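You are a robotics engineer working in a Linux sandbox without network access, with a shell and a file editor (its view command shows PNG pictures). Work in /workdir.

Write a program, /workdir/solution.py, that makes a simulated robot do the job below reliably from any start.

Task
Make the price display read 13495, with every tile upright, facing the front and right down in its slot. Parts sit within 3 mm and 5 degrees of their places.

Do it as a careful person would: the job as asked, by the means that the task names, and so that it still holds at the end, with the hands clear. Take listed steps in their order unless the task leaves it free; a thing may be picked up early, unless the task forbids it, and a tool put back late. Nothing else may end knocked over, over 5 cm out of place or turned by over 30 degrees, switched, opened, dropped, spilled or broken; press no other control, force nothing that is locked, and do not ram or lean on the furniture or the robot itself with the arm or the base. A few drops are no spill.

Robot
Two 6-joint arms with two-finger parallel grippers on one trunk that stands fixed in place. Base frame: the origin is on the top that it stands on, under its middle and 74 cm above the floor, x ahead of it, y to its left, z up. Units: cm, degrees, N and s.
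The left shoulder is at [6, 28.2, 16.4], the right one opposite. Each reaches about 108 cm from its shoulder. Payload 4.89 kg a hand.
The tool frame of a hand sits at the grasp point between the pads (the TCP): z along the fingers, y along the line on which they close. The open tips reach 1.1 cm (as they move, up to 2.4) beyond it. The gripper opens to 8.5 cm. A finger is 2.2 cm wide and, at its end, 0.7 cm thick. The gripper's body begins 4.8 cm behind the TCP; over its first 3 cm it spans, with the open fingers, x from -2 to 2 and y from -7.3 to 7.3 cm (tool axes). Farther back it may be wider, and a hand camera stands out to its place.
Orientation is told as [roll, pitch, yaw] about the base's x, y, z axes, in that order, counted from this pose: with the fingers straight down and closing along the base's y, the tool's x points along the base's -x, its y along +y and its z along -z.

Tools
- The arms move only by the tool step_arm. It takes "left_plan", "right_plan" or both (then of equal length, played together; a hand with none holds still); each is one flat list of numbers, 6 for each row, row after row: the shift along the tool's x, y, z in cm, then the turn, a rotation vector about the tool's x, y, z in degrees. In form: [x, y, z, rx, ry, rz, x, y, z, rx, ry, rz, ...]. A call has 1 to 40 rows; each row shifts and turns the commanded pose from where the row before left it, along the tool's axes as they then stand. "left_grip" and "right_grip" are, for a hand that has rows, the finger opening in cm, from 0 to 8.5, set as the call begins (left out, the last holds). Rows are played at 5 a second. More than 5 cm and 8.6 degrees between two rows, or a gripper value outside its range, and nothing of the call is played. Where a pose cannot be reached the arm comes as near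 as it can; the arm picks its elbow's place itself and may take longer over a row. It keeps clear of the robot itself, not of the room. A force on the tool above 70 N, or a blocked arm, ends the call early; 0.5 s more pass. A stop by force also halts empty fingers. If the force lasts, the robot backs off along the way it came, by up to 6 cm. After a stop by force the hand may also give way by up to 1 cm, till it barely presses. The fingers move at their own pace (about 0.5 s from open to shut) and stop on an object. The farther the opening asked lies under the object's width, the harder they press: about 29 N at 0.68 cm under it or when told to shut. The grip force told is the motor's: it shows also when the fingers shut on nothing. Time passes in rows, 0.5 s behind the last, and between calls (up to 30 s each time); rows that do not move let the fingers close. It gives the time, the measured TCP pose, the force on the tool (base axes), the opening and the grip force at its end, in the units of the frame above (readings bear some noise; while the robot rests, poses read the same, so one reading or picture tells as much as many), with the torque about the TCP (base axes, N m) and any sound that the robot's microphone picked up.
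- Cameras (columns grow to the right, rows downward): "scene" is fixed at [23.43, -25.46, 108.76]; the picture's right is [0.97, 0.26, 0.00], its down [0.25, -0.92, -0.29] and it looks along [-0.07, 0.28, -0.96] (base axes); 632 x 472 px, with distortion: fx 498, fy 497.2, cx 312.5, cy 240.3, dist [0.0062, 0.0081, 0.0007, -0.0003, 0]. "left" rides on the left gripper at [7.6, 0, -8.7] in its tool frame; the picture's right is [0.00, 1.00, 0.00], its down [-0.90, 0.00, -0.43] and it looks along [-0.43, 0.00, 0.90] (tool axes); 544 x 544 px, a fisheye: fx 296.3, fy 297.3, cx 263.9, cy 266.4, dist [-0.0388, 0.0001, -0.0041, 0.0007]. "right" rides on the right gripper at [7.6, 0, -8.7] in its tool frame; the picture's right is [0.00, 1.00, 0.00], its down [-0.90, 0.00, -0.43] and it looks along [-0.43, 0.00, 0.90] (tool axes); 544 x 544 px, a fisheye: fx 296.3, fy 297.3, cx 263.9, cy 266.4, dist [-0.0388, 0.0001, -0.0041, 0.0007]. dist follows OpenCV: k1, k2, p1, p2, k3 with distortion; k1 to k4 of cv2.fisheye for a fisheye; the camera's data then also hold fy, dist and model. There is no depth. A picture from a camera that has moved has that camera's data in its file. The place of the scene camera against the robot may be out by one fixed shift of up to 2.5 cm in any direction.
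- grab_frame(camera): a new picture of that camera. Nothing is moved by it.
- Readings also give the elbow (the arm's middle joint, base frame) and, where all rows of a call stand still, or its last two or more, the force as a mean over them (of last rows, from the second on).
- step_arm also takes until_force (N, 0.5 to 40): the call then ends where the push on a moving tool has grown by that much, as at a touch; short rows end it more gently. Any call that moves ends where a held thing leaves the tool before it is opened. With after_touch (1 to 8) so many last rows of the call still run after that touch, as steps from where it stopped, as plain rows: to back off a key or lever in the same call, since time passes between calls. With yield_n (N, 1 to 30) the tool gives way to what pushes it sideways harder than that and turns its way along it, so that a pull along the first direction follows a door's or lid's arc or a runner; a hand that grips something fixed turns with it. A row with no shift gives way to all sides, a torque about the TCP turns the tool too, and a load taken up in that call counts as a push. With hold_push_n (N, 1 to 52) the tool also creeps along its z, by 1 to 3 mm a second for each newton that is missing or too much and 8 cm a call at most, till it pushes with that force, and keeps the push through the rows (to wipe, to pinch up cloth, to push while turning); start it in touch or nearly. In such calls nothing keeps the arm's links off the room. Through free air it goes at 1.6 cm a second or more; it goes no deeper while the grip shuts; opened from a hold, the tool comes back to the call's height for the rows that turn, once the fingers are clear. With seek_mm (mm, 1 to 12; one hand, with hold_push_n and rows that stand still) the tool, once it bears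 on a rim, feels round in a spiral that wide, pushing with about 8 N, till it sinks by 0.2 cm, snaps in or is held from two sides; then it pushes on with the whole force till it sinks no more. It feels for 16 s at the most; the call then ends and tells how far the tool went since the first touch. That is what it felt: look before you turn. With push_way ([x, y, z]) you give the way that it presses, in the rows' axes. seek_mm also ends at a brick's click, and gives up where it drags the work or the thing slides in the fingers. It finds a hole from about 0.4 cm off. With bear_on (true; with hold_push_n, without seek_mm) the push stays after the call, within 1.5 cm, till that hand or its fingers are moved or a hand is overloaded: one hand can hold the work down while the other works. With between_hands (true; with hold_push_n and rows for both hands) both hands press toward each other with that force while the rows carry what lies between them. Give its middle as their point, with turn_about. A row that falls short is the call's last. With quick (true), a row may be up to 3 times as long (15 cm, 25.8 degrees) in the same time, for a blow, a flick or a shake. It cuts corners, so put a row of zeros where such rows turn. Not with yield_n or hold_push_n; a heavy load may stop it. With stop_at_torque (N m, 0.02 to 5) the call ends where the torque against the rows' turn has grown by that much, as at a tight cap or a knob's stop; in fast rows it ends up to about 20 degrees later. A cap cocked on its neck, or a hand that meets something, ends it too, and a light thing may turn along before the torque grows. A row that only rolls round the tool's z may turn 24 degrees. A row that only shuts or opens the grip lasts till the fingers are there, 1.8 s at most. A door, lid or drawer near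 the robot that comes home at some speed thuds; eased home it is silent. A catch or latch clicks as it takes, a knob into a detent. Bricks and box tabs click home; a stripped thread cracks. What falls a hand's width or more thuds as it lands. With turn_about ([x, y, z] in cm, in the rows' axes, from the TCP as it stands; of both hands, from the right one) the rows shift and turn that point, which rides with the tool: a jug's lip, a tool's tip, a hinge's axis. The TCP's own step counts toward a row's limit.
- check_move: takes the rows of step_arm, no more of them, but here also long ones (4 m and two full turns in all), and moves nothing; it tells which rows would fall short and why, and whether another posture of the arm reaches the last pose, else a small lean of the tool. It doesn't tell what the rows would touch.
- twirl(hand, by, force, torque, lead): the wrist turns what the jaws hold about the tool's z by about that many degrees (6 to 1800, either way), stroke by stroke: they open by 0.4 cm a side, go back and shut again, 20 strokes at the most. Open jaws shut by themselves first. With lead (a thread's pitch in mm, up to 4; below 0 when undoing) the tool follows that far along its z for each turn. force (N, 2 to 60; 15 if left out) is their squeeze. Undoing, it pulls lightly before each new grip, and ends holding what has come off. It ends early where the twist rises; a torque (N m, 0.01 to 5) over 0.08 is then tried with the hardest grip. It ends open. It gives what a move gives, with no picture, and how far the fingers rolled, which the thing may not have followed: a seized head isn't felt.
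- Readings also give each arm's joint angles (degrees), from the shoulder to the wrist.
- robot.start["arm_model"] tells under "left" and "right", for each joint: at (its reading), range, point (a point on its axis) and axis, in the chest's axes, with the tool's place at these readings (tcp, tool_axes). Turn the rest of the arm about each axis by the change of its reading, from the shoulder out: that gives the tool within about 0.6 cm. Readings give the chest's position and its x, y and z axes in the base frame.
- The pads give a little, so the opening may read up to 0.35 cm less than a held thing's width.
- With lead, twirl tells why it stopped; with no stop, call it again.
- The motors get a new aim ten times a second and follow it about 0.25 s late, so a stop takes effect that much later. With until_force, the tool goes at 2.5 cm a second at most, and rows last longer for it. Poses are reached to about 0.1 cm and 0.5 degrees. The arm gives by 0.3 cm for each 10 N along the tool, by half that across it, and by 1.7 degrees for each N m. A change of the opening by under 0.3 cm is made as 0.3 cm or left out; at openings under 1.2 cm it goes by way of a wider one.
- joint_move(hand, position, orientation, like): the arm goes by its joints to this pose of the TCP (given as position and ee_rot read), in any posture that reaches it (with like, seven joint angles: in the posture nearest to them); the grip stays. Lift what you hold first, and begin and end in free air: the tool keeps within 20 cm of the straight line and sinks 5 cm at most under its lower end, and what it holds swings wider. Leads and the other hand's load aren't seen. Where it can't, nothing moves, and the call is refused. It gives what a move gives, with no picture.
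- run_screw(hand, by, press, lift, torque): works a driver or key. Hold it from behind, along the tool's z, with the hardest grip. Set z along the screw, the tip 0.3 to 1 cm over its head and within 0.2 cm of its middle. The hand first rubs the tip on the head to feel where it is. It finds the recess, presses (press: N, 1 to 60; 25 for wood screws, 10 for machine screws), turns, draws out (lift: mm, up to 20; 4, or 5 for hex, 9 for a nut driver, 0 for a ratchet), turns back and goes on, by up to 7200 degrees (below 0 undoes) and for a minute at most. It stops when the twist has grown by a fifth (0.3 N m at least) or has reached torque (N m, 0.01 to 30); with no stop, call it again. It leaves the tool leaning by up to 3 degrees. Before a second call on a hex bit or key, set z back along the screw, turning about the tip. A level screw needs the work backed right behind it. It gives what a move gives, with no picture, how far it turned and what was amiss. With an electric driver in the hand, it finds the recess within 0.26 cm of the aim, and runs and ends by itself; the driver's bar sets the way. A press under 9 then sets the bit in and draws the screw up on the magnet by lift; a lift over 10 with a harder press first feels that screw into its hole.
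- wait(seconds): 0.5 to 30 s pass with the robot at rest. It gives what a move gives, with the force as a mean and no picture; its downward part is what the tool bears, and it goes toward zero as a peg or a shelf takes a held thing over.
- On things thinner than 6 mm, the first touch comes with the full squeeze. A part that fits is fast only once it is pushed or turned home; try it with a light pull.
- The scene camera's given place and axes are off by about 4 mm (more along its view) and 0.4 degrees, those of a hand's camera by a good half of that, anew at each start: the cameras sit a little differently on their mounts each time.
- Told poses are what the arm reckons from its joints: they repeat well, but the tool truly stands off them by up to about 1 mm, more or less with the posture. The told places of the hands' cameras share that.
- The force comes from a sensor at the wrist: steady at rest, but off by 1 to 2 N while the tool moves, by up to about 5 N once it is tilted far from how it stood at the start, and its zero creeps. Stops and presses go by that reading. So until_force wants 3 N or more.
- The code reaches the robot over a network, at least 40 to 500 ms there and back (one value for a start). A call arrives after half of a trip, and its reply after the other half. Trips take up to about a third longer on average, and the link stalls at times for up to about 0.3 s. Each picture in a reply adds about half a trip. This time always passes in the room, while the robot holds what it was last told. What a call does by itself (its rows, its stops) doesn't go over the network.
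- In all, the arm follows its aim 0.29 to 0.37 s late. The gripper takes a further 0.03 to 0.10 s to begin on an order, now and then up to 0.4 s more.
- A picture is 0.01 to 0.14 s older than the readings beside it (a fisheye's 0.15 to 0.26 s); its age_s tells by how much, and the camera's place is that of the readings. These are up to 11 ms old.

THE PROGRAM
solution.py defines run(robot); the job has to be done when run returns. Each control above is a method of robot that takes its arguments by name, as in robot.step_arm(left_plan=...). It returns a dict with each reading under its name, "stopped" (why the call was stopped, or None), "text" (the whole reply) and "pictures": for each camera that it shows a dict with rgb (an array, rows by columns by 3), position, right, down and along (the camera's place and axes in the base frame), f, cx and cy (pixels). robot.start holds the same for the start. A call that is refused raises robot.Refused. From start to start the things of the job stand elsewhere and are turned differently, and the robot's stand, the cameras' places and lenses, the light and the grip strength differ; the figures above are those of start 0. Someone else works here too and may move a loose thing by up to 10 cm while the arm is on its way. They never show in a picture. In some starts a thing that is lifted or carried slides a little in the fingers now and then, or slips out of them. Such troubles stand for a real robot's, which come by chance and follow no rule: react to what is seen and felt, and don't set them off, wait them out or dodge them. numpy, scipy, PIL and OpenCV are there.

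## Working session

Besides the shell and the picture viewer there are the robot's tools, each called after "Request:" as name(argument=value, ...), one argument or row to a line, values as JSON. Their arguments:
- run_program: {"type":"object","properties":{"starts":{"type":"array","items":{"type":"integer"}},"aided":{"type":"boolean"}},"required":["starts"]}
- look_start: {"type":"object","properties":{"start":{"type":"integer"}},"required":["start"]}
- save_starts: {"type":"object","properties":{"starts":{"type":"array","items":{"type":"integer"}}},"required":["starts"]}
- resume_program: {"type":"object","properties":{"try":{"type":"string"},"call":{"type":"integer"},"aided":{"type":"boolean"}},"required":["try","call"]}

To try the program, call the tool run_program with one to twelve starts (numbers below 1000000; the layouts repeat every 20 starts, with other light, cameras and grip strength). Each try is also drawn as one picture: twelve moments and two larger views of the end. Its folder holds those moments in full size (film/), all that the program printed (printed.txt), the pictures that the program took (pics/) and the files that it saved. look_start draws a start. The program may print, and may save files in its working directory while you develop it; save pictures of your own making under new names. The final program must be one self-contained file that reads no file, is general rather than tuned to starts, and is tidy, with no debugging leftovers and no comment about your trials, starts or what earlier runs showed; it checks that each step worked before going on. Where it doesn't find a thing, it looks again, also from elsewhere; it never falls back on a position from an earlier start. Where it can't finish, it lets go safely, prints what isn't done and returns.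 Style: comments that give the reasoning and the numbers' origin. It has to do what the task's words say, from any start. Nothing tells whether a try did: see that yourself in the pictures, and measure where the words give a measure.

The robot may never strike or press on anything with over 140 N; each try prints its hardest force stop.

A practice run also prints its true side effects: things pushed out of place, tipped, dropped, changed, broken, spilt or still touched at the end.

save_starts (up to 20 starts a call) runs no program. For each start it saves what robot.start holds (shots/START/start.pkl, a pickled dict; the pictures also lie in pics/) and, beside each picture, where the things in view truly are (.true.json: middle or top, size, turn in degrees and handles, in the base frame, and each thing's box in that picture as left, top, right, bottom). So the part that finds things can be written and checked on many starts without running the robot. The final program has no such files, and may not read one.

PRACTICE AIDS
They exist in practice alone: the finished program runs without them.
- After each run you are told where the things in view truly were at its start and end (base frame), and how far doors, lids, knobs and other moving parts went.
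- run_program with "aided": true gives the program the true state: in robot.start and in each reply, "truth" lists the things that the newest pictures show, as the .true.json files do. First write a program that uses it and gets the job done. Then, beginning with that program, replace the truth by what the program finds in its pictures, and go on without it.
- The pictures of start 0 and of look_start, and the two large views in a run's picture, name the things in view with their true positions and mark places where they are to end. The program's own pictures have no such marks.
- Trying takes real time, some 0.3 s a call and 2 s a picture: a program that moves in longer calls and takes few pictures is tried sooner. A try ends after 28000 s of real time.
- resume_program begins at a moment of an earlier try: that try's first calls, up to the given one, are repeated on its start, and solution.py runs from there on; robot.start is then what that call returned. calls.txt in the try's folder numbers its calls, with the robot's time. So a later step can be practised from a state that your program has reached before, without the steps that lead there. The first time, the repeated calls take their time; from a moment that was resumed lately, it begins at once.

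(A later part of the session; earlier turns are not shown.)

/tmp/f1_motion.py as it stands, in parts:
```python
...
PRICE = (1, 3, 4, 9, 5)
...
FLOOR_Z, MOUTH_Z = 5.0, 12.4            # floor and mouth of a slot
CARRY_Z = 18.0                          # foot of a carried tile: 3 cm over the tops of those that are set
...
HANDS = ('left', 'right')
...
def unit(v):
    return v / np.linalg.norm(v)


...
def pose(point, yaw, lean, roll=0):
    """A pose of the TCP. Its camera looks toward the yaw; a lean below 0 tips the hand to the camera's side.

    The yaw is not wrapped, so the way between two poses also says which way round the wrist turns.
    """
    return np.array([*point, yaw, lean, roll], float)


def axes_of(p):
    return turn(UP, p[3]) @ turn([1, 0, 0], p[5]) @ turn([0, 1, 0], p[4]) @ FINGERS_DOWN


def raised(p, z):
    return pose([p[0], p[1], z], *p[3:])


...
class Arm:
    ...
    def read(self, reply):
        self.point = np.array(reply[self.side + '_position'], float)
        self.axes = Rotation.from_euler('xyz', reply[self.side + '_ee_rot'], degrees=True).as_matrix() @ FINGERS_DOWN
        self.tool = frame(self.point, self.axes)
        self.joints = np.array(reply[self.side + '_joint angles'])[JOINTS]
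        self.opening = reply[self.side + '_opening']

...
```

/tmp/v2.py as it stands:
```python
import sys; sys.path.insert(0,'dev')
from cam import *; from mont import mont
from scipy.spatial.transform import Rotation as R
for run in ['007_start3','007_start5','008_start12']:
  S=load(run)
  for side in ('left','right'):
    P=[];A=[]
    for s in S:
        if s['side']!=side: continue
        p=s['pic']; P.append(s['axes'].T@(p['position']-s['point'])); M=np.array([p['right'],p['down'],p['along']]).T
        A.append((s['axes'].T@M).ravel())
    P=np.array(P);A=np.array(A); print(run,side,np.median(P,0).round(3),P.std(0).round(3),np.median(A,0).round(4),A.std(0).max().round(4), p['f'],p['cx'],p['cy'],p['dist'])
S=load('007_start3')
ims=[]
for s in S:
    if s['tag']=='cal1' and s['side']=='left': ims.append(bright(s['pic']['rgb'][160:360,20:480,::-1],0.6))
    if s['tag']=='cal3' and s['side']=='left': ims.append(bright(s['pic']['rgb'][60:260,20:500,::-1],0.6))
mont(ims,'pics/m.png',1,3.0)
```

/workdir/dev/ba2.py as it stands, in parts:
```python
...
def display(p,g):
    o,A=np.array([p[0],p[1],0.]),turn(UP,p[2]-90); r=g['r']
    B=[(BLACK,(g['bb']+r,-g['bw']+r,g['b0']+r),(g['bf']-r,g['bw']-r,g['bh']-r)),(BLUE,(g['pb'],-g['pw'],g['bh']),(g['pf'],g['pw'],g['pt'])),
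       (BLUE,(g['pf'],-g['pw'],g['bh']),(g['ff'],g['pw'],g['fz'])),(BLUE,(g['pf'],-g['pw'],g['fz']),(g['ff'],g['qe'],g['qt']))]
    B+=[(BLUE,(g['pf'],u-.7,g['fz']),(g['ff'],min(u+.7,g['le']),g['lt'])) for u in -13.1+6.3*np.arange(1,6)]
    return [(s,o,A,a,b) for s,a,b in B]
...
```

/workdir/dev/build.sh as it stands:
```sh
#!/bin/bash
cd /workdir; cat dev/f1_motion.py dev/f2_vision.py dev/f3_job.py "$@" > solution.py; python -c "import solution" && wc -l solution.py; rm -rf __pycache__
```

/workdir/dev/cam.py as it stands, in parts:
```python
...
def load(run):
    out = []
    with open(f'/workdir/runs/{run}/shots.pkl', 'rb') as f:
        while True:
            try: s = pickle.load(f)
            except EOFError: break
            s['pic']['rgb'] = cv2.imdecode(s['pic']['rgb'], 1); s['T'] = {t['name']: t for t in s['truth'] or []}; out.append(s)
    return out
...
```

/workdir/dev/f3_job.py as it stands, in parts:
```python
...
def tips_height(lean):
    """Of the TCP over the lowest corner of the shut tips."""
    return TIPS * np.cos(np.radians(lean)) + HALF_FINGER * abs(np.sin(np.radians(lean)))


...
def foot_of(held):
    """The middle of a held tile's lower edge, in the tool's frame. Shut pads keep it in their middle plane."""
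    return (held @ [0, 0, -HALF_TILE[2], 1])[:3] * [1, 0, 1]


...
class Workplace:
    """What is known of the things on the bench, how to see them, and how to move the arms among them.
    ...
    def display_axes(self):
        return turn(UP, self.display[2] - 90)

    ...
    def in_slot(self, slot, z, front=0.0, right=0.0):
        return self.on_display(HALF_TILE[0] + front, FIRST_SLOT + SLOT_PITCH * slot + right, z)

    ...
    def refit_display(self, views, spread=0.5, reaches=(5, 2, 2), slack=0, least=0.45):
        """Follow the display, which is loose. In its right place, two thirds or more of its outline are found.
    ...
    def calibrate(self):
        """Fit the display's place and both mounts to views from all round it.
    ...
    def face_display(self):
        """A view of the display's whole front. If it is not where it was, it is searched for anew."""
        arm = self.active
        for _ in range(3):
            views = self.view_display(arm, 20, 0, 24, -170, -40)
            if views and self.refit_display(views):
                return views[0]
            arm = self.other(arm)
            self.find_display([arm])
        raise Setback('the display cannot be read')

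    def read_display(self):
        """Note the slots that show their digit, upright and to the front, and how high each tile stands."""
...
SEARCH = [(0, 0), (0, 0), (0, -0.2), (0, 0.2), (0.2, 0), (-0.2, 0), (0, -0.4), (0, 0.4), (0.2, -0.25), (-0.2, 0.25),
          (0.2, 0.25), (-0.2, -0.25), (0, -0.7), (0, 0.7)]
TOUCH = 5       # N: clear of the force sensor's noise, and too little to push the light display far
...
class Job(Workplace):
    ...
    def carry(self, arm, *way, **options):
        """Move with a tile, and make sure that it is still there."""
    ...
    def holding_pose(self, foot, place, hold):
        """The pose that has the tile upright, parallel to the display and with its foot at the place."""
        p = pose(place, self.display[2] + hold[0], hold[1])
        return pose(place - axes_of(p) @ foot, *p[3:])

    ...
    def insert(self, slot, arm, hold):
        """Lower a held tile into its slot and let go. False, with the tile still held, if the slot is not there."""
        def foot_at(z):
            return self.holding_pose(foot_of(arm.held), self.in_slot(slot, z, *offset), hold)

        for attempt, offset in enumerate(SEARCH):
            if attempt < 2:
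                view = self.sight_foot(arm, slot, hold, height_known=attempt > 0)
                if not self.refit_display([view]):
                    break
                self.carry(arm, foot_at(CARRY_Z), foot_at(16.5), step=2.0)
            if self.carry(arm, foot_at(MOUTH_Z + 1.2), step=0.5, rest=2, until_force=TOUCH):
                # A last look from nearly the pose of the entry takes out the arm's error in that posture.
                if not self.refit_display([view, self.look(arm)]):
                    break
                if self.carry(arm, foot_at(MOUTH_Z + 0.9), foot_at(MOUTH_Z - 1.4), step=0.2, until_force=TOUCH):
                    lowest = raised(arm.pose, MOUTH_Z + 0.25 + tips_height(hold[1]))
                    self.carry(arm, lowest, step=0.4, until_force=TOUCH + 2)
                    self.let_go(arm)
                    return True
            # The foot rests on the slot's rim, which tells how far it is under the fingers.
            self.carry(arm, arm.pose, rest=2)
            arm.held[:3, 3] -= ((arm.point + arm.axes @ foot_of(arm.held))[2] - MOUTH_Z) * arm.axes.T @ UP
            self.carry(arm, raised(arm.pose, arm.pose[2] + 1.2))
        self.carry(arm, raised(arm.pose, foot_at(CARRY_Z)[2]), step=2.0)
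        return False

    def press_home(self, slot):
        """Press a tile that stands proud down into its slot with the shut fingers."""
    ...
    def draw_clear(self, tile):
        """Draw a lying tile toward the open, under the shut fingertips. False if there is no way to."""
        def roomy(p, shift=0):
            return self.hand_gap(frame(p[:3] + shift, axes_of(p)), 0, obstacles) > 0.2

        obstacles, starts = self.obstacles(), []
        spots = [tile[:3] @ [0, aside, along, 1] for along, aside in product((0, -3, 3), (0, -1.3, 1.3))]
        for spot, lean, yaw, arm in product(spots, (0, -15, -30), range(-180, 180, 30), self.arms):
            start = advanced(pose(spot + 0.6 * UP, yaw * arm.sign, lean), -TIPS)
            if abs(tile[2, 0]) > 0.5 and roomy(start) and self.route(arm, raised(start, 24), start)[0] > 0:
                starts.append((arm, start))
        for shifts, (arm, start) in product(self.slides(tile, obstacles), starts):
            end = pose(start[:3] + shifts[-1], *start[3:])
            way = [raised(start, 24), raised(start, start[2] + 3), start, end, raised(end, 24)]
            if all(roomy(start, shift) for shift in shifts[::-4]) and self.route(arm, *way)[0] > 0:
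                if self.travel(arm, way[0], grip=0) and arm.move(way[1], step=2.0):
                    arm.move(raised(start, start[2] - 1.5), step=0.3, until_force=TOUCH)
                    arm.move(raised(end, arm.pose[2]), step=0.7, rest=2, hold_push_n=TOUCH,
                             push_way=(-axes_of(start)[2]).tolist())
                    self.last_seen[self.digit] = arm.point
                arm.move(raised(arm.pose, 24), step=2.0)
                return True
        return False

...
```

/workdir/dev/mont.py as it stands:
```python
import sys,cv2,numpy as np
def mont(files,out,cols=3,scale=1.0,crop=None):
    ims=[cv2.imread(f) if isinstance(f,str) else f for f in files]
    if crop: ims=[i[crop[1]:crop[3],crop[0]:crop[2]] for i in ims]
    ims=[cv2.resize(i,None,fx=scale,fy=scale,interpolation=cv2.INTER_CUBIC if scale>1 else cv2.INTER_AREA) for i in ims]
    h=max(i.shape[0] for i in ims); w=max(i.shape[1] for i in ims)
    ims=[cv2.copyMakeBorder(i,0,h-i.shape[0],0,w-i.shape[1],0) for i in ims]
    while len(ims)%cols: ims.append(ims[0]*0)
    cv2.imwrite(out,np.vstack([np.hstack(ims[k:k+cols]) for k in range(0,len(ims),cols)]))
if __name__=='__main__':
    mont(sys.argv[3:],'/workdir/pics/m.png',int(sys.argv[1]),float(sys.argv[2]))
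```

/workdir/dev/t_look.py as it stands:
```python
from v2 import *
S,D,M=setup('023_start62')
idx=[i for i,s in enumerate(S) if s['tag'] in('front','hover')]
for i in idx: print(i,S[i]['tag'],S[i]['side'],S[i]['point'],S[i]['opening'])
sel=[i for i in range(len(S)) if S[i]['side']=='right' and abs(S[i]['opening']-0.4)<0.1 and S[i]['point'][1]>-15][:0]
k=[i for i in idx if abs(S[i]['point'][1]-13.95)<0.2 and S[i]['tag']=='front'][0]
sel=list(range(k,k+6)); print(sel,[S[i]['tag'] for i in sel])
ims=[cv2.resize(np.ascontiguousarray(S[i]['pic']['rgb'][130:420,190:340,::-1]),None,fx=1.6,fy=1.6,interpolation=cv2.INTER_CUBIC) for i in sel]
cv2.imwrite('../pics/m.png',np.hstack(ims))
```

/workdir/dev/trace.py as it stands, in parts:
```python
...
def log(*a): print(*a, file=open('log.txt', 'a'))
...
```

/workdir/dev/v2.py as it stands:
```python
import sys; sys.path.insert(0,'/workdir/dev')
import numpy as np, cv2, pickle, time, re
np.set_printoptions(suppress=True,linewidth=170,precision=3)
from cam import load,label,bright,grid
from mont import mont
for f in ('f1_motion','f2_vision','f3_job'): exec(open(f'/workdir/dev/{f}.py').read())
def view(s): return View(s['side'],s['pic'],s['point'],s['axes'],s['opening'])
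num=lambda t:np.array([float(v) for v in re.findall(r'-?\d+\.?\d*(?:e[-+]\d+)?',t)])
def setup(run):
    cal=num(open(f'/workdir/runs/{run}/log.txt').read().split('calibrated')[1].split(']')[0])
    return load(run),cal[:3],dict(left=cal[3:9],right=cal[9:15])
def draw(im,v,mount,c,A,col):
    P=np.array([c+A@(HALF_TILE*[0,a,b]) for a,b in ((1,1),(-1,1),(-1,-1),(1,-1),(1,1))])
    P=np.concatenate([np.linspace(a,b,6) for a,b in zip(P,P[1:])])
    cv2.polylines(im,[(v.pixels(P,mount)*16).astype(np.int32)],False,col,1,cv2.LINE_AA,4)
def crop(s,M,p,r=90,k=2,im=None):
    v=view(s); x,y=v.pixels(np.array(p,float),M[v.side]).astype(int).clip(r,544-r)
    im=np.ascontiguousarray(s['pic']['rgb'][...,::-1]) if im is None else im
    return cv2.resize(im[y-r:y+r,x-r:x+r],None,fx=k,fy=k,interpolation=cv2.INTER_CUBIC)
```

View /workdir/pics/m.png

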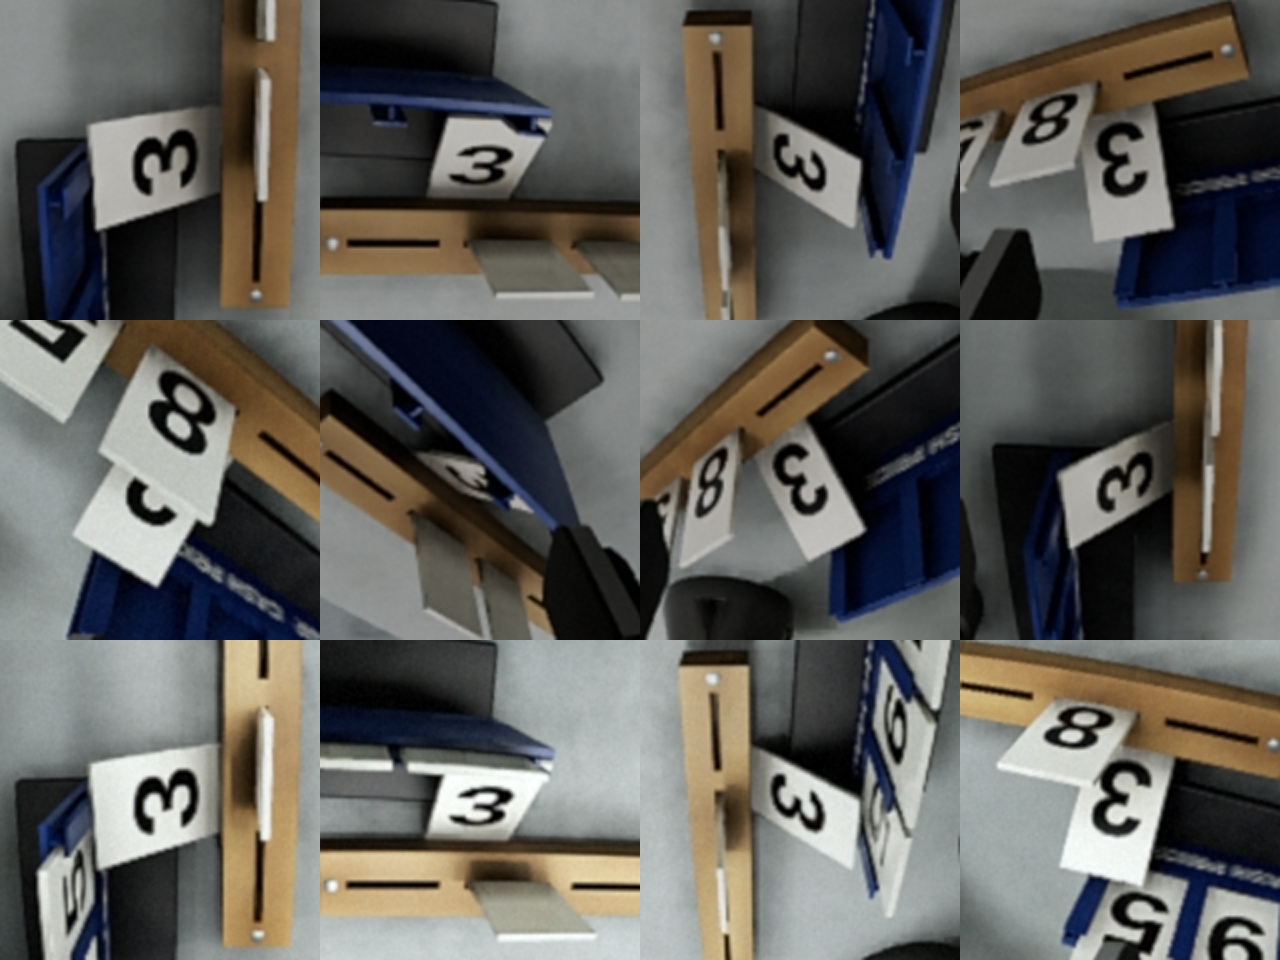

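```bash
cd /workdir/dev; sed -i "s/^S,D,M=setup('023_start62')/S=load('023_start62')/" t_look.py; python t_look.py; cd ..; cat > dev/early.py <<'EOF'
import glob,re,sys
for f in sorted(glob.glob('/workdir/runs/0[12]*/log.txt')):
    L=open(f).read().split('\n')
    for i,l in enumerate(L):
        if l.startswith('lowered') and ' insert ' in L[i-3]:
            a,b=re.findall(r'\[([^]]*)\]',L[i-3])[:2]; d=float(b.split()[2])-float(a.split()[2])
            drops=[x for x in L[:i] if x.startswith('drop')][-1]
            if d>0.4 or abs(float(drops.split()[1]))>1.0:
                hs=[x for x in L[:i] if x.startswith('heights')][-1]; he=[x for x in L[i:] if x.startswith('heights')][:1]
                j=max(k for k in range(i) if L[k].startswith('==='))
                print(f.split('/')[-2],i,'short by %.1f'%d,[x if x[0]=='d' else x[0] for x in L[j:i] if x.startswith(('drop','BLOCKED','passed'))][:8],hs.count(':'),he[0].count(':') if he else None)
EOF
python dev/early.py
```

```text
14 front left [23.96 -4.7  27.18] 0.4
15 hover left [21.22 -5.04 22.96] 0.4
18 front left [21.41  3.71 27.25] 0.4
21 front left [23.56  0.51 27.32] 0.4
22 hover left [20.83  0.1  23.27] 0.4
23 front left [23.59  0.33 28.31] 0.4
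24 hover left [20.82 -0.19 23.95] 0.4
28 front right [23.05  7.74 27.24] 0.4
29 hover right [20.29  7.54 22.94] 0.4
32 front right [22.72 13.96 27.16] 0.4
33 hover right [16.32 14.94 22.7 ] 0.4
36 front right [22.79 14.01 27.11] 0.4
37 hover right [19.97 13.8  25.46] 0.4
115 front left [22.81 12.79 27.22] 0.4
116 hover left [19.58 19.51 22.62] 0.4
149 front right [22.79 12.77 27.35] 0.4
150 hover right [20.01 13.19 22.64] 0.4
[32, 33, 34, 35, 36, 37] ['front', 'hover', '_look', '_look', 'front', 'hover']
015_start101 41 short by 1.2 ['drop 2.5'] 0 1
015_start107 118 short by 1.8 ['drop 2.15'] 1 2
015_start108 155 short by 1.5 ['drop 2.37'] 2 3
016_start42 158 short by 1.2 ['drop 1.8'] 2 3
016_start43 225 short by 0.5 ['drop 1.52'] 3 4
016_start45 167 short by 0.3 ['drop 1.12'] 2 3
017_start41 82 short by 0.6 ['p', 'drop -1.13', 'B', 'drop -1.23'] 1 2
020_start50 140 short by 7.2 ['drop -0.18', 'B', 'drop -0.48', 'B', 'B', 'B', 'B', 'B'] 0 0
020_start51 163 short by 1.4 ['drop 1.77'] 2 3
020_start52 114 short by 1.6 ['drop 2.42'] 0 1
021_start51 138 short by 4.8 ['p', 'drop -0.33', 'B', 'drop -0.73'] 2 3
022_start57 1252 short by 1.3 ['drop 2.35'] 2 3
022_start61 186 short by 6.5 ['p', 'p', 'drop 3.4', 'B', 'drop 0.85'] 3 3
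022_start61 798 short by 0.7 ['drop 1.65', 'B', 'drop 0.15'] 3 4
023_start62 83 short by 4.2 ['drop -0.05', 'drop 0.42', 'B', 'drop -0.58'] 1 2
023_start62 148 short by 6.8 ['drop -0.0', 'drop 2.7'] 3 3
023_start64 307 short by 6.4 ['drop 0.15', 'B', 'drop -2.45', 'B', 'B', 'B', 'B', 'B'] 3 3
023_start65 86 short by 0.0 ['drop -0.28', 'drop -0.0', 'B', 'drop 1.12'] 1 2
```

View /workdir/pics/m.png

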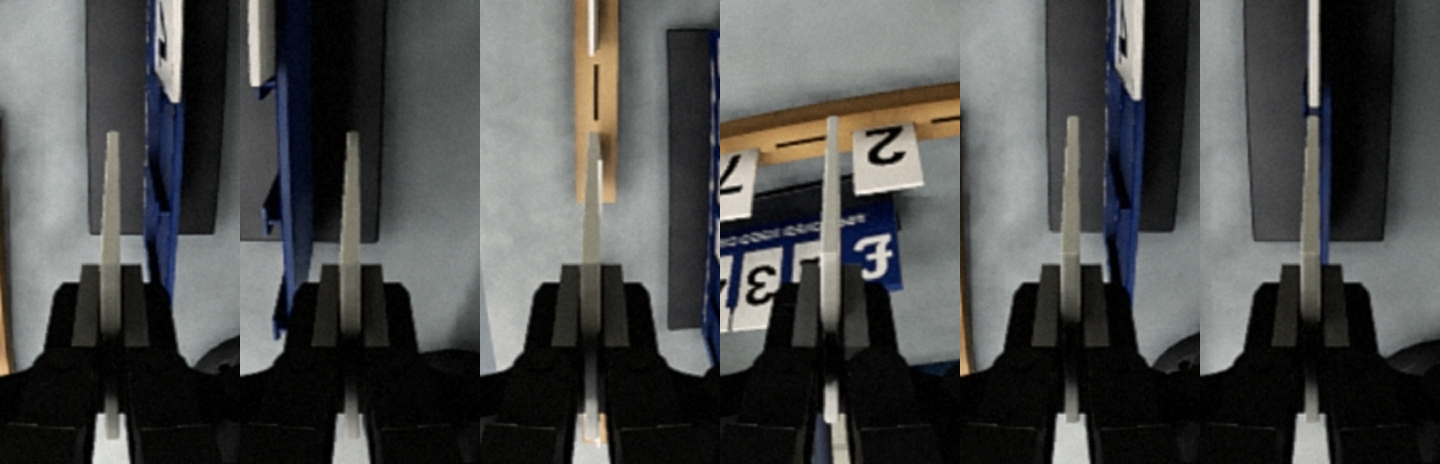

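```bash
cd /workdir; cp dev/f3_job.py dev/f3_job_022.py; python - <<'EOF'
p='dev/f3_job.py'; s=open(p).read()
def rep(a,b):
    global s
    assert s.count(a)==1,a
    s=s.replace(a,b)
rep('''            return self.holding_pose(foot_of(arm.held), self.in_slot(slot, z, *offset), hold)

        for attempt, offset in enumerate(SEARCH):
''','''            return self.holding_pose(foot_of(arm.held), self.in_slot(slot, z, *offset), hold)

        gripped, lowest = arm.held.copy(), MOUTH_Z + 0.25 + tips_height(hold[1])
        for attempt, offset in enumerate(SEARCH):
''')
rep('''                if self.carry(arm, foot_at(MOUTH_Z + 0.9), foot_at(MOUTH_Z - 1.4), step=0.2, until_force=TOUCH):
                    lowest = raised(arm.pose, MOUTH_Z + 0.25 + tips_height(hold[1]))
                    self.carry(arm, lowest, step=0.4, until_force=TOUCH + 2)
''','''                # 5 cm over the hand's lowest, the foot is 1.4 cm into the slot, whether or not it has truly slid.
                over = foot_at(MOUTH_Z + 0.9)
                if self.carry(arm, over, raised(over, lowest + 5), step=0.2, until_force=TOUCH):
                    self.carry(arm, raised(over, lowest), step=0.4, until_force=TOUCH + 2)
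''')
rep('''        self.carry(arm, raised(arm.pose, foot_at(CARRY_Z)[2]), step=2.0)
        return False
''','''        self.carry(arm, raised(arm.pose, foot_at(CARRY_Z)[2]), step=2.0)
        arm.held = gripped      # what it touched may not have been the rim
        return False
''')
rep('''            if views and self.refit_display(views):
                return views[0]
''','''            if views and self.refit_display(views, slack=9):
                return views[0]
''')
rep('''        """Draw a lying tile toward the open, under the shut fingertips. False if there is no way to."""
''','''        """Draw a tile toward the open, under the shut fingertips. False if there is no way to."""
''')
rep('''        spots = [tile[:3] @ [0, aside, along, 1] for along, aside in product((0, -3, 3), (0, -1.3, 1.3))]
''','''        if abs(tile[2, 0]) > 0.5:
            spots = [tile[:3] @ [0, aside, along, 1] for along, aside in product((0, -3, 3), (0, -1.3, 1.3))]
            slides = self.slides(tile, obstacles)
        else:
            # One that stands is pulled over by its upper edge, unless that is so high that it sticks in the display.
            rim = np.array([tile[:3] @ [*at, 1] for at in product((0, -0.9, 0.9), (0, -2.7, 2.7), (0, -4.5, 4.5))])
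            spots = [spot for spot in rim if rim[:, 2].max() - 1 < spot[2] < MOUTH_Z]
            slides = [np.linspace(0, side * unit(tile[:3, 0] * [1, 1, 0]), 5) for side in (3, -3)]
''')
rep('''            if abs(tile[2, 0]) > 0.5 and roomy(start) and self.route''','''            if roomy(start) and self.route''')
rep('''product(self.slides(tile, obstacles), starts)''','''product(slides, starts)''')
open(p,'w').write(s)
EOF
awk 'length>120' dev/f*.py; cat dev/mkresume.py; cat dev/t_drag.py
cat > dev/t_read.py <<'EOF'
from v2 import *
import glob,os
rng=np.random.default_rng(0)
class R: start=pickle.load(open(glob.glob('/workdir/shots/*/start.pkl')[0],'rb'))
bad=n=0; T=0
for run in sorted(os.path.basename(d) for d in glob.glob('/workdir/runs/0[12][0256]_*')):
    try: S,D,M=setup(run)
    except Exception: continue
    reads=[s for s in S if s['tag']=='read']
    for s in reads[1:9:3]:
        w=Workplace(R); w.mounts=M; w.mount_doubt=1e-4; w.display=D.copy(); w.scenery=lambda m=0:[]
        v=view(s); w.refit_display([v]); ref=w.display.copy()
        for shift in (0,rng.uniform(-9,9)):
            w.display=ref+shift*w.display_axes()[:,1]; t=time.time(); ok=w.refit_display([v],slack=9); T+=time.time()-t
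            e=np.abs(w.display-ref); n+=1
            if not ok or e[:2].max()>0.15: bad+=1; print(run,round(shift,1),ok,e.round(2))
print(bad,n,T/n)
EOF
cd dev; timeout 550 python t_read.py
```

```text
"""mkresume.py RUN LOGLINE DIGIT : hook to resume after that log line (a move), with DIGIT lost"""
from v2 import *
from episodes import names
run,line,digit=sys.argv[1],int(sys.argv[2]),int(sys.argv[3]); n=int(run.split('start')[1])
L=open(f'/workdir/runs/{run}/log.txt').read().split('\n')
mv=[l for l in L[:line+1] if l.startswith('move')][-1]; t=float(re.search(r' t (\S+)',mv)[1])
call=[c.split()[0] for c in open(f'/workdir/runs/{run}/calls.txt') if abs(float(c.split()[1])-t)<.06 and 'step' in c][0]
S,disp,M=setup(run); T={}
for s in S[:12]: T.update(s['T'])
homes={d:T[f'digit {k} tile']['centre'] for d,k in names.items() if f'digit {k} tile' in T}
poses={}
for l in L[:line+1]:
    if l.startswith('move'): poses[l.split()[1]]=num(l[l.index('['):l.index(']')]).tolist()
model=pickle.load(open(f'/workdir/shots/{n%20}/start.pkl','rb'))['arm_model']
model={k:{a:np.array(b).tolist() for a,b in v.items()} for k,v in model.items() if k in HANDS}
open('/workdir/dev/e_resume.py','w').write(f'''
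_run=run
def run(robot):
    robot.start['arm_model']={model}
    job=Job(robot)
    for arm in job.arms: arm.pose=np.array({poses}[arm.side]); arm.aim=arm.pose[:3],axes_of(arm.pose)
    job.active=min(job.arms,key=lambda a:a.pose[2])
    job.display=np.array({disp.tolist()}); job.mounts={{k:np.array(v) for k,v in { {k:v.tolist() for k,v in M.items()} }.items()}}
    job.mount_doubt=1e-4; log('calibrated', np.r_[job.display,job.mounts['left'],job.mounts['right']],1,0)
    job.homes={{k:np.array(v) for k,v in {homes}.items()}}
    job.read_display(); job.racked=set(job.homes)-{{PRICE[s] for s in job.heights}}-{{{digit}}}
    job.last_seen[{digit}]=np.array({poses}[job.active.side][:3]); slot=PRICE.index({digit})
    for _ in range(6):
        job.attempt(job.place,slot); job.read_display()
        if slot in job.heights: print('Done'); break
''')
print(run,'call',call)
from t_plan import *
def seq(i):
    if F[i] is None: return ''
    j=job(i); T=F[i].copy(); out=f'{i} {E[i][0]} {T[:3,3].round(1)}'
    for k in range(6):
        for a in j.arms: a.pose=a.parked; a.joints=a.parked_joints
        p=j.plan_pickup(PRICE.index(j.digit),T)
        if p: return out+' P'+p[0].side[0] if k else ''
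        j.moves.clear()
        if not j.draw_clear(T): return out+' STUCK'
        m=[m for m in j.moves if m[1][2]<20]; T=T.copy(); T[:2,3]+=(m[-1][1]-m[1][1])[:2]
        out+=f' -> {T[:2,3].round(1)}'
        if j.gap((np.array([[0,y,z,1] for y in (-2.8,0,2.8) for z in (-5,0,5)])@T.T)[:,:3]*[1,1,0]+UP,j.obstacles()).min()>0:
            T[2,3]=0.2; T[:3,:3]=Rotation.align_vectors(np.sign(T[2,0])*UP,T[:3,0])[0].as_matrix()@T[:3,:3]; out+='f'
    return out+' FAIL'
if __name__=='__main__':
    print(*[r for r in Pool(2).map(seq,list(map(int,sys.argv[1:])) or range(len(E)),1) if r],sep='\n')
0 60 0.8964946269989014
```

```bash
cd /workdir; sed -n 146,156p runs/023_start67/log.txt | cut -c1-170; cat > dev/mkresume2.py <<'EOF'
"""mkresume2.py RUN LOGLINE DIGIT : like mkresume, for runs without truth; it calibrates anew"""
from v2 import *
run,line,digit=sys.argv[1],int(sys.argv[2]),int(sys.argv[3]); n=int(run.split('start')[1])
L=open(f'/workdir/runs/{run}/log.txt').read().split('\n')
mv=[l for l in L[:line+1] if l.startswith('move')][-1]; t=float(re.search(r' t (\S+)',mv)[1])
call=[c.split()[0] for c in open(f'/workdir/runs/{run}/calls.txt') if abs(float(c.split()[1])-t)<.06 and 'step' in c][0]
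homes=eval([l for l in L if l.startswith('tiles')][-1][6:])
poses={}
for l in L[:line+1]:
    if l.startswith('move'): poses[l.split()[1]]=num(l[l.index('['):l.index(']')]).tolist()
model=pickle.load(open(f'/workdir/shots/{n%20}/start.pkl','rb'))['arm_model']
model={k:{a:np.array(b).tolist() for a,b in v.items()} for k,v in model.items() if k in HANDS}
open('/workdir/dev/e_resume.py','w').write(f'''
_run=run
def run(robot):
    robot.start['arm_model']={model}
    job=Job(robot)
    for arm in job.arms: arm.pose=np.array({poses}[arm.side]); arm.aim=arm.pose[:3],axes_of(arm.pose)
    job.active=min(job.arms,key=lambda a:a.pose[2])
    job.last_seen[{digit}]=np.array({poses}[job.active.side][:3]); slot=PRICE.index({digit})
    job.calibrate()
    job.homes={{k:np.array(v) for k,v in {homes}.items()}}
    job.read_display(); job.racked=set(job.homes)-{{PRICE[s] for s in job.heights}}-{{{digit}}}
    for _ in range(6):
        job.attempt(job.place,slot); job.read_display()
        if slot in job.heights: print('Done'); break
''')
print(run,'call',call)
EOF
cd dev; python mkresume2.py 023_start67 151 5; cd ..; dev/build.sh dev/trace.py dev/e_resume.py
```

```text
move right find_display [ 52. -14.  32. 168. -25.   0.] -> [ 52.04 -14.04  32.02] [0.2, -24.9, 167.7] F [-0.7, -1.5, 0.6] op 0.4 t 271.0   
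seek 0.32 [24.5  2.  74. ]
refit [-0.7  -0.24  1.11] [23.8   1.76 75.11] share 0.81
move right bring [29.64 12.04 27.01 75.11  0.    0.  ] -> [29.5  12.03 27.03] [-0.2, 0.1, 75.3] F [0.8, -1.0, 0.1] op 0.0 t 276.4 stopped in row 13 (right hand): the held
move right let_go [29.64 12.04 27.01 75.11  0.    0.  ] -> [29.54 12.   27.04] [-0.2, 0.0, 75.3] F [0.9, -0.8, 0.3] op 1.99 t 278.0   
move right let_go [29.64 12.04 27.01 75.11  0.    0.  ] -> [29.54 12.   27.04] [-0.2, 0.0, 75.3] F [1.0, -0.8, 0.6] op 1.99 t 278.9   
SETBACK the tile slipped out of the fingers
move right face_display [ 43.13  -3.38  24.   155.11 -40.     0.  ] -> [43.04 -3.38 24.05] [0.0, -39.9, 154.9] F [-1.2, -1.1, 1.3] op 1.99 t 282.4   
refit [-0.14  0.04  0.15] [23.66  1.79 75.26] share 0.7
heights {0: -0.02, 1: -0.05, 2: 0.01, 3: -0.03}
move right view_spot [ 35.96  20.03  28.   -90.     0.     0.  ] -> [35.92 20.07 27.97] [-0.2, 0.1, -90.0] F [0.6, -0.2, 0.7] op 8.47 t 290.3   
023_start67 call 136
1505 solution.py
```

Request:
resume_program(
  try="023_start67",
  call=136,
)

```text
start 67: the program ran to its end; ended at 585 s after 107 calls; force stops 0; side effects: none; picture: runs/024_start67/film.png
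truly, at the start (base frame, cm): price display middle [23.8, 1.9, 6.2], turned 76.0 degrees; digit one tile middle [38.8, 9.7, 5.8], turned 90.0 degrees; digit three tile middle [39.2, 32.2, 5.8], turned 90.0 degrees; digit four tile middle [39.2, -17.3, 5.8], turned 90.0 degrees; digit nine tile middle [39.2, -32.3, 5.8], turned 90.0 degrees; digit five tile middle [38.8, 24.7, 5.8], turned 90.0 degrees; digit eight tile middle [38.8, 17.2, 5.8], turned 90.0 degrees; digit two tile middle [39.2, -24.8, 5.8], turned 90.0 degrees; digit seven tile middle [38.8, -9.7, 5.8], turned 90.0 degrees
truly, at the end (base frame, cm): price display middle [23.8, 1.9, 6.2], turned 76.0 degrees; digit one tile middle [21.4, -7.9, 10.0], turned 76.0 degrees; digit three tile middle [23.1, -1.7, 10.0], turned 76.0 degrees; digit four tile middle [24.6, 4.4, 10.0], turned 76.0 degrees; digit nine tile middle [26.2, 10.4, 10.0], turned 76.0 degrees; digit five tile middle [27.8, 16.6, 10.0], turned 75.0 degrees; digit seven tile middle [38.8, -9.7, 5.8], turned 90.0 degrees; digit eight tile middle [38.8, 17.2, 5.8], turned 90.0 degrees; digit two tile middle [39.2, -24.8, 5.8], turned 90.0 degrees
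Setback: the fingers had no room beside tile 5
Setback: the fingers had no room beside tile 5
Done
```

```bash
cd /workdir; python dev/rsum.py 024; grep -n "found\|draw_clear\|pickup" runs/024_start67/log.txt | cut -c1-190
```

```text
67 Done cal 0.67 min 0.64 | F4(5 z4.2 tilt90 roll90) DRAG !fingers had no room beside t@37! F4(N z1.5 tilt90 roll1) DRAG !fingers had no room beside t@58! F4(N z0.2 tilt90 roll0) P5.7 pass ok
31:found 5 [[0.94, -0.34, 0.0], [0.0, 0.0, 1.0], [-0.34, -0.94, 0.0], [25.6, 2.93, 4.25]]
32:move left draw_clear [  27.07    2.63   24.   -180.    -15.      0.  ] -> [27.01  2.65 23.97] [0.1, -15.0, -179.9] F [0.4, 0.1, 0.1] op 0.0 t 387.8   
33:move left draw_clear [  27.07    2.63   12.87 -180.    -15.      0.  ] -> [27.08  2.62 12.84] [0.1, -15.1, -179.9] F [-0.4, -0.3, 0.0] op 0.0 t 389.7   
34:move left draw_clear [  27.07    2.63    8.37 -180.    -15.      0.  ] -> [27.07  2.67  9.27] [0.1, -15.1, -179.9] F [-0.3, 0.1, 0.8] op 0.0 t 393.3 stopped in row 15 (left hand): the for
35:move left draw_clear [  29.89    1.6     9.27 -180.    -15.      0.  ] -> [29.89  1.64  8.55] [0.1, -15.1, -179.9] F [-0.2, 0.2, 0.3] op 0.0 t 395.4  MISS 
37:move left draw_clear [  29.89    1.64   24.   -180.    -15.      0.  ] -> [29.79  1.67 24.06] [-0.2, -14.6, 179.7] F [-0.3, -0.1, -0.2] op 0.0 t 397.7   
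51:found None [[-0.02, 0.0, -1.0], [0.94, -0.33, -0.02], [-0.33, -0.94, 0.0], [28.64, 1.9, 1.49]]
53:move right draw_clear [ 28.95   1.37  24.   120.   -15.     0.  ] -> [28.98  1.51 24.04] [-0.1, -15.0, 119.9] F [0.4, -0.9, 0.2] op 0.0 t 441.5   
54:move right draw_clear [ 28.95   1.37   7.4  120.   -15.     0.  ] -> [28.89  1.49  7.46] [0.0, -15.0, 119.9] F [0.0, -1.3, 1.2] op 0.0 t 444.0   
55:move right draw_clear [ 28.95   1.37   2.9  120.   -15.     0.  ] -> [28.95  1.54  4.37] [-0.1, -15.0, 119.9] F [0.2, -0.5, 1.3] op 0.0 t 447.2 stopped in row 13 (right hand): the forc  
56:move right draw_clear [ 28.95 -22.63   4.37 120.   -15.     0.  ] -> [ 29.01 -22.3    2.94] [-0.1, -15.0, 119.9] F [-2.0, -0.4, 7.3] op 0.0 t 455.3  MISS 
58:move right draw_clear [ 29.01 -22.3   24.   120.   -15.     0.  ] -> [ 28.96 -22.28  23.9 ] [-0.1, -14.9, 119.9] F [0.3, -1.2, 0.1] op 0.0 t 458.3   
76:found None [[-0.0, 0.0, -1.0], [0.97, -0.25, 0.0], [-0.25, -0.97, 0.0], [29.61, -17.68, 0.2]]
77:=== pickup right [  29.6  -17.7    2.1 -104.5    0.     0. ] 5.7
```

View /workdir/runs/024_start67/film.png

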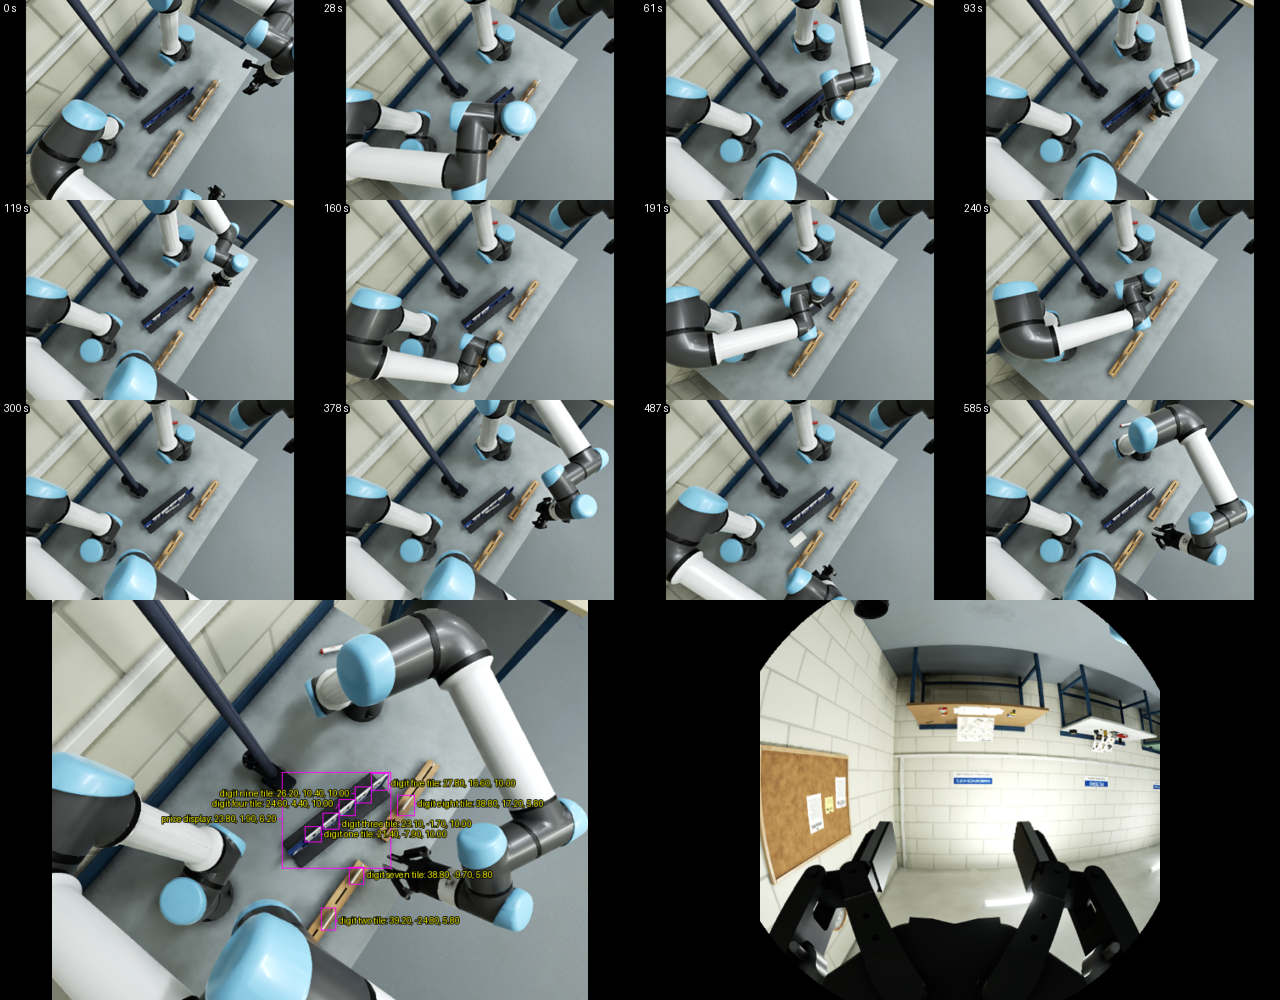

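```bash
cd /workdir; awk 'NR>310 && NR<655' runs/023_start64/log.txt | grep -v "^read tile" | cut -c1-100 | tail -32; echo ...; grep -n "found" runs/023_start64/log.txt; cd dev; cat > t_look.py <<'EOF'
from v2 import *
S=load('023_start64'); M={k:np.zeros(6) for k in HANDS}
L=open('/workdir/runs/023_start64/log.txt').read().split('\n')
p=eval([l for l in L if l.startswith('found')][0].split(None,2)[2])[3]; print(p)
idx=[i for i,s in enumerate(S) if s['tag']=='lost']; 
first=[i for i in idx if i<idx[0]+32][-10:]
print([(i,S[i]['pose'].round().tolist()) for i in first])
ims=[crop(S[i],M,p,r=65,k=2) for i in first]
cv2.imwrite('../pics/m.png',np.vstack([np.hstack(ims[:5]),np.hstack(ims[5:])]))
EOF
python t_look.py
```

```text
heights {0: -0.02, 1: -0.01, 2: 0.02}
move left view_spot [ 30.96  29.21  28.   -90.     0.     0.  ] -> [30.95 29.14 27.97] [0.1, 0.0, -9
move left view_spot [26.96 21.21 28.    0.    0.    0.  ] -> [26.98 21.25 28.07] [0.0, -0.1, 0.0] F 
move left view_spot [30.96 13.21 28.   90.    0.    0.  ] -> [31.   13.26 28.  ] [0.3, 0.3, 90.0] F 
move left view_spot [  40.62   18.62   28.   -165.    -10.      0.  ] -> [40.59 18.63 27.98] [-0.2, 
move left park [ 56.   24.5  70.    0.  -70.    0. ] -> [55.98 24.55 70.04] [-0.5, -69.8, 0.4] F [-1
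move right view_spot [ 22.48  29.7   23.   -45.   -15.     0.  ] -> [22.37 29.7  22.87] [-0.1, -14.8
move right view_spot [ 22.48  12.72  23.    45.   -15.     0.  ] -> [22.58 12.71 22.94] [-0.1, -15.1
move right view_spot [ 40.86  11.31  23.   135.   -20.     0.  ] -> [40.97 11.33 23.07] [0.1, -19.9,
move right park [ 56.  -24.5  70.    0.  -70.    0. ] -> [ 56.02 -24.53  70.08] [-0.3, -70.0, 0.2] F
move left view_spot [30.96 26.98 28.   90.    0.    0.  ] -> [31.01 27.04 27.91] [-0.1, 0.1, 90.3] F
move left park [ 56.   24.5  70.    0.  -70.    0. ] -> [55.96 24.39 70.04] [0.8, -69.9, -0.8] F [-1
move right view_spot [ 22.48  26.5   23.    45.   -15.     0.  ] -> [22.42 26.49 23.02] [0.1, -15.0,
move right view_spot [ 40.86  25.08  23.   135.   -20.     0.  ] -> [40.86 25.01 23.02] [-0.3, -19.9
move right view_spot [ 30.96   2.98  28.   -90.     0.     0.  ] -> [31.04  3.04 28.08] [-0.1, 0.0, 
move right view_spot [26.96 -5.02 28.    0.    0.    0.  ] -> [27.04 -5.04 28.06] [0.0, 0.2, 0.1] F 
move right view_spot [ 30.96 -13.02  28.    90.     0.     0.  ] -> [ 30.98 -13.05  28.  ] [-0.1, 0.
move right view_spot [ 40.62  -7.61  28.   165.   -10.     0.  ] -> [40.67 -7.54 27.98] [-0.2, -10.0
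fitted 0.66 [17.6  2.9 10.1]
fitted 0.66 [33.9  5.2  7.5]
move right park [ 56.  -24.5  70.    0.  -70.    0. ] -> [ 56.02 -24.43  70.06] [-0.2, -69.9, 0.2] F
move left view_spot [  40.86    4.88   23.   -135.    -20.      0.  ] -> [40.88  4.87 22.97] [-0.2, 
move left view_spot [ 22.48   3.47  23.   -45.   -15.     0.  ] -> [22.53  3.52 22.9 ] [-0.1, -15.1,
move left view_spot [ 22.48 -13.5   23.    45.   -15.     0.  ] -> [ 22.46 -13.49  22.97] [0.0, -15.
move left park [ 56.   24.5  70.    0.  -70.    0. ] -> [56.05 24.48 70.01] [-0.6, -70.0, 0.3] F [-1
move right view_spot [ 40.86 -14.92  23.   135.   -20.     0.  ] -> [ 40.88 -14.96  23.03] [0.2, -19
fitted 0.69 [34.4 -9.8  5.9]
move right view_spot [10.98 13.21 28.   90.    0.    0.  ] -> [10.92 13.14 27.93] [-0.1, 0.0, 90.0] 
move right view_spot [ 20.64  18.62  28.   165.   -10.     0.  ] -> [20.66 18.62 27.91] [0.0, -10.1,
move right view_spot [ 20.88  11.31  23.   135.   -20.     0.  ] -> [20.86 11.29 23.02] [-0.1, -20.3
SETBACK tile 9 is not to be seen
...
1531:found None [[0.22, 0.01, -0.98], [0.92, 0.33, 0.21], [0.32, -0.94, 0.06], [8.92, 19.32, 1.06]]
[8.92, 19.32, 1.06]
[(88, [31.0, 29.0, 28.0, -90.0, 0.0, 0.0]), (89, [27.0, 21.0, 28.0, 0.0, 0.0, 0.0]), (90, [31.0, 13.0, 28.0, 90.0, 0.0, 0.0]), (91, [41.0, 19.0, 28.0, -165.0, -10.0, 0.0]), (92, [22.0, 30.0, 23.0, -45.0, -15.0, 0.0]), (93, [22.0, 13.0, 23.0, 45.0, -15.0, 0.0]), (94, [41.0, 11.0, 23.0, 135.0, -20.0, 0.0]), (95, [31.0, 27.0, 28.0, 90.0, 0.0, 0.0]), (96, [22.0, 26.0, 23.0, 45.0, -15.0, 0.0]), (97, [41.0, 25.0, 23.0, 135.0, -20.0, 0.0])]
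```

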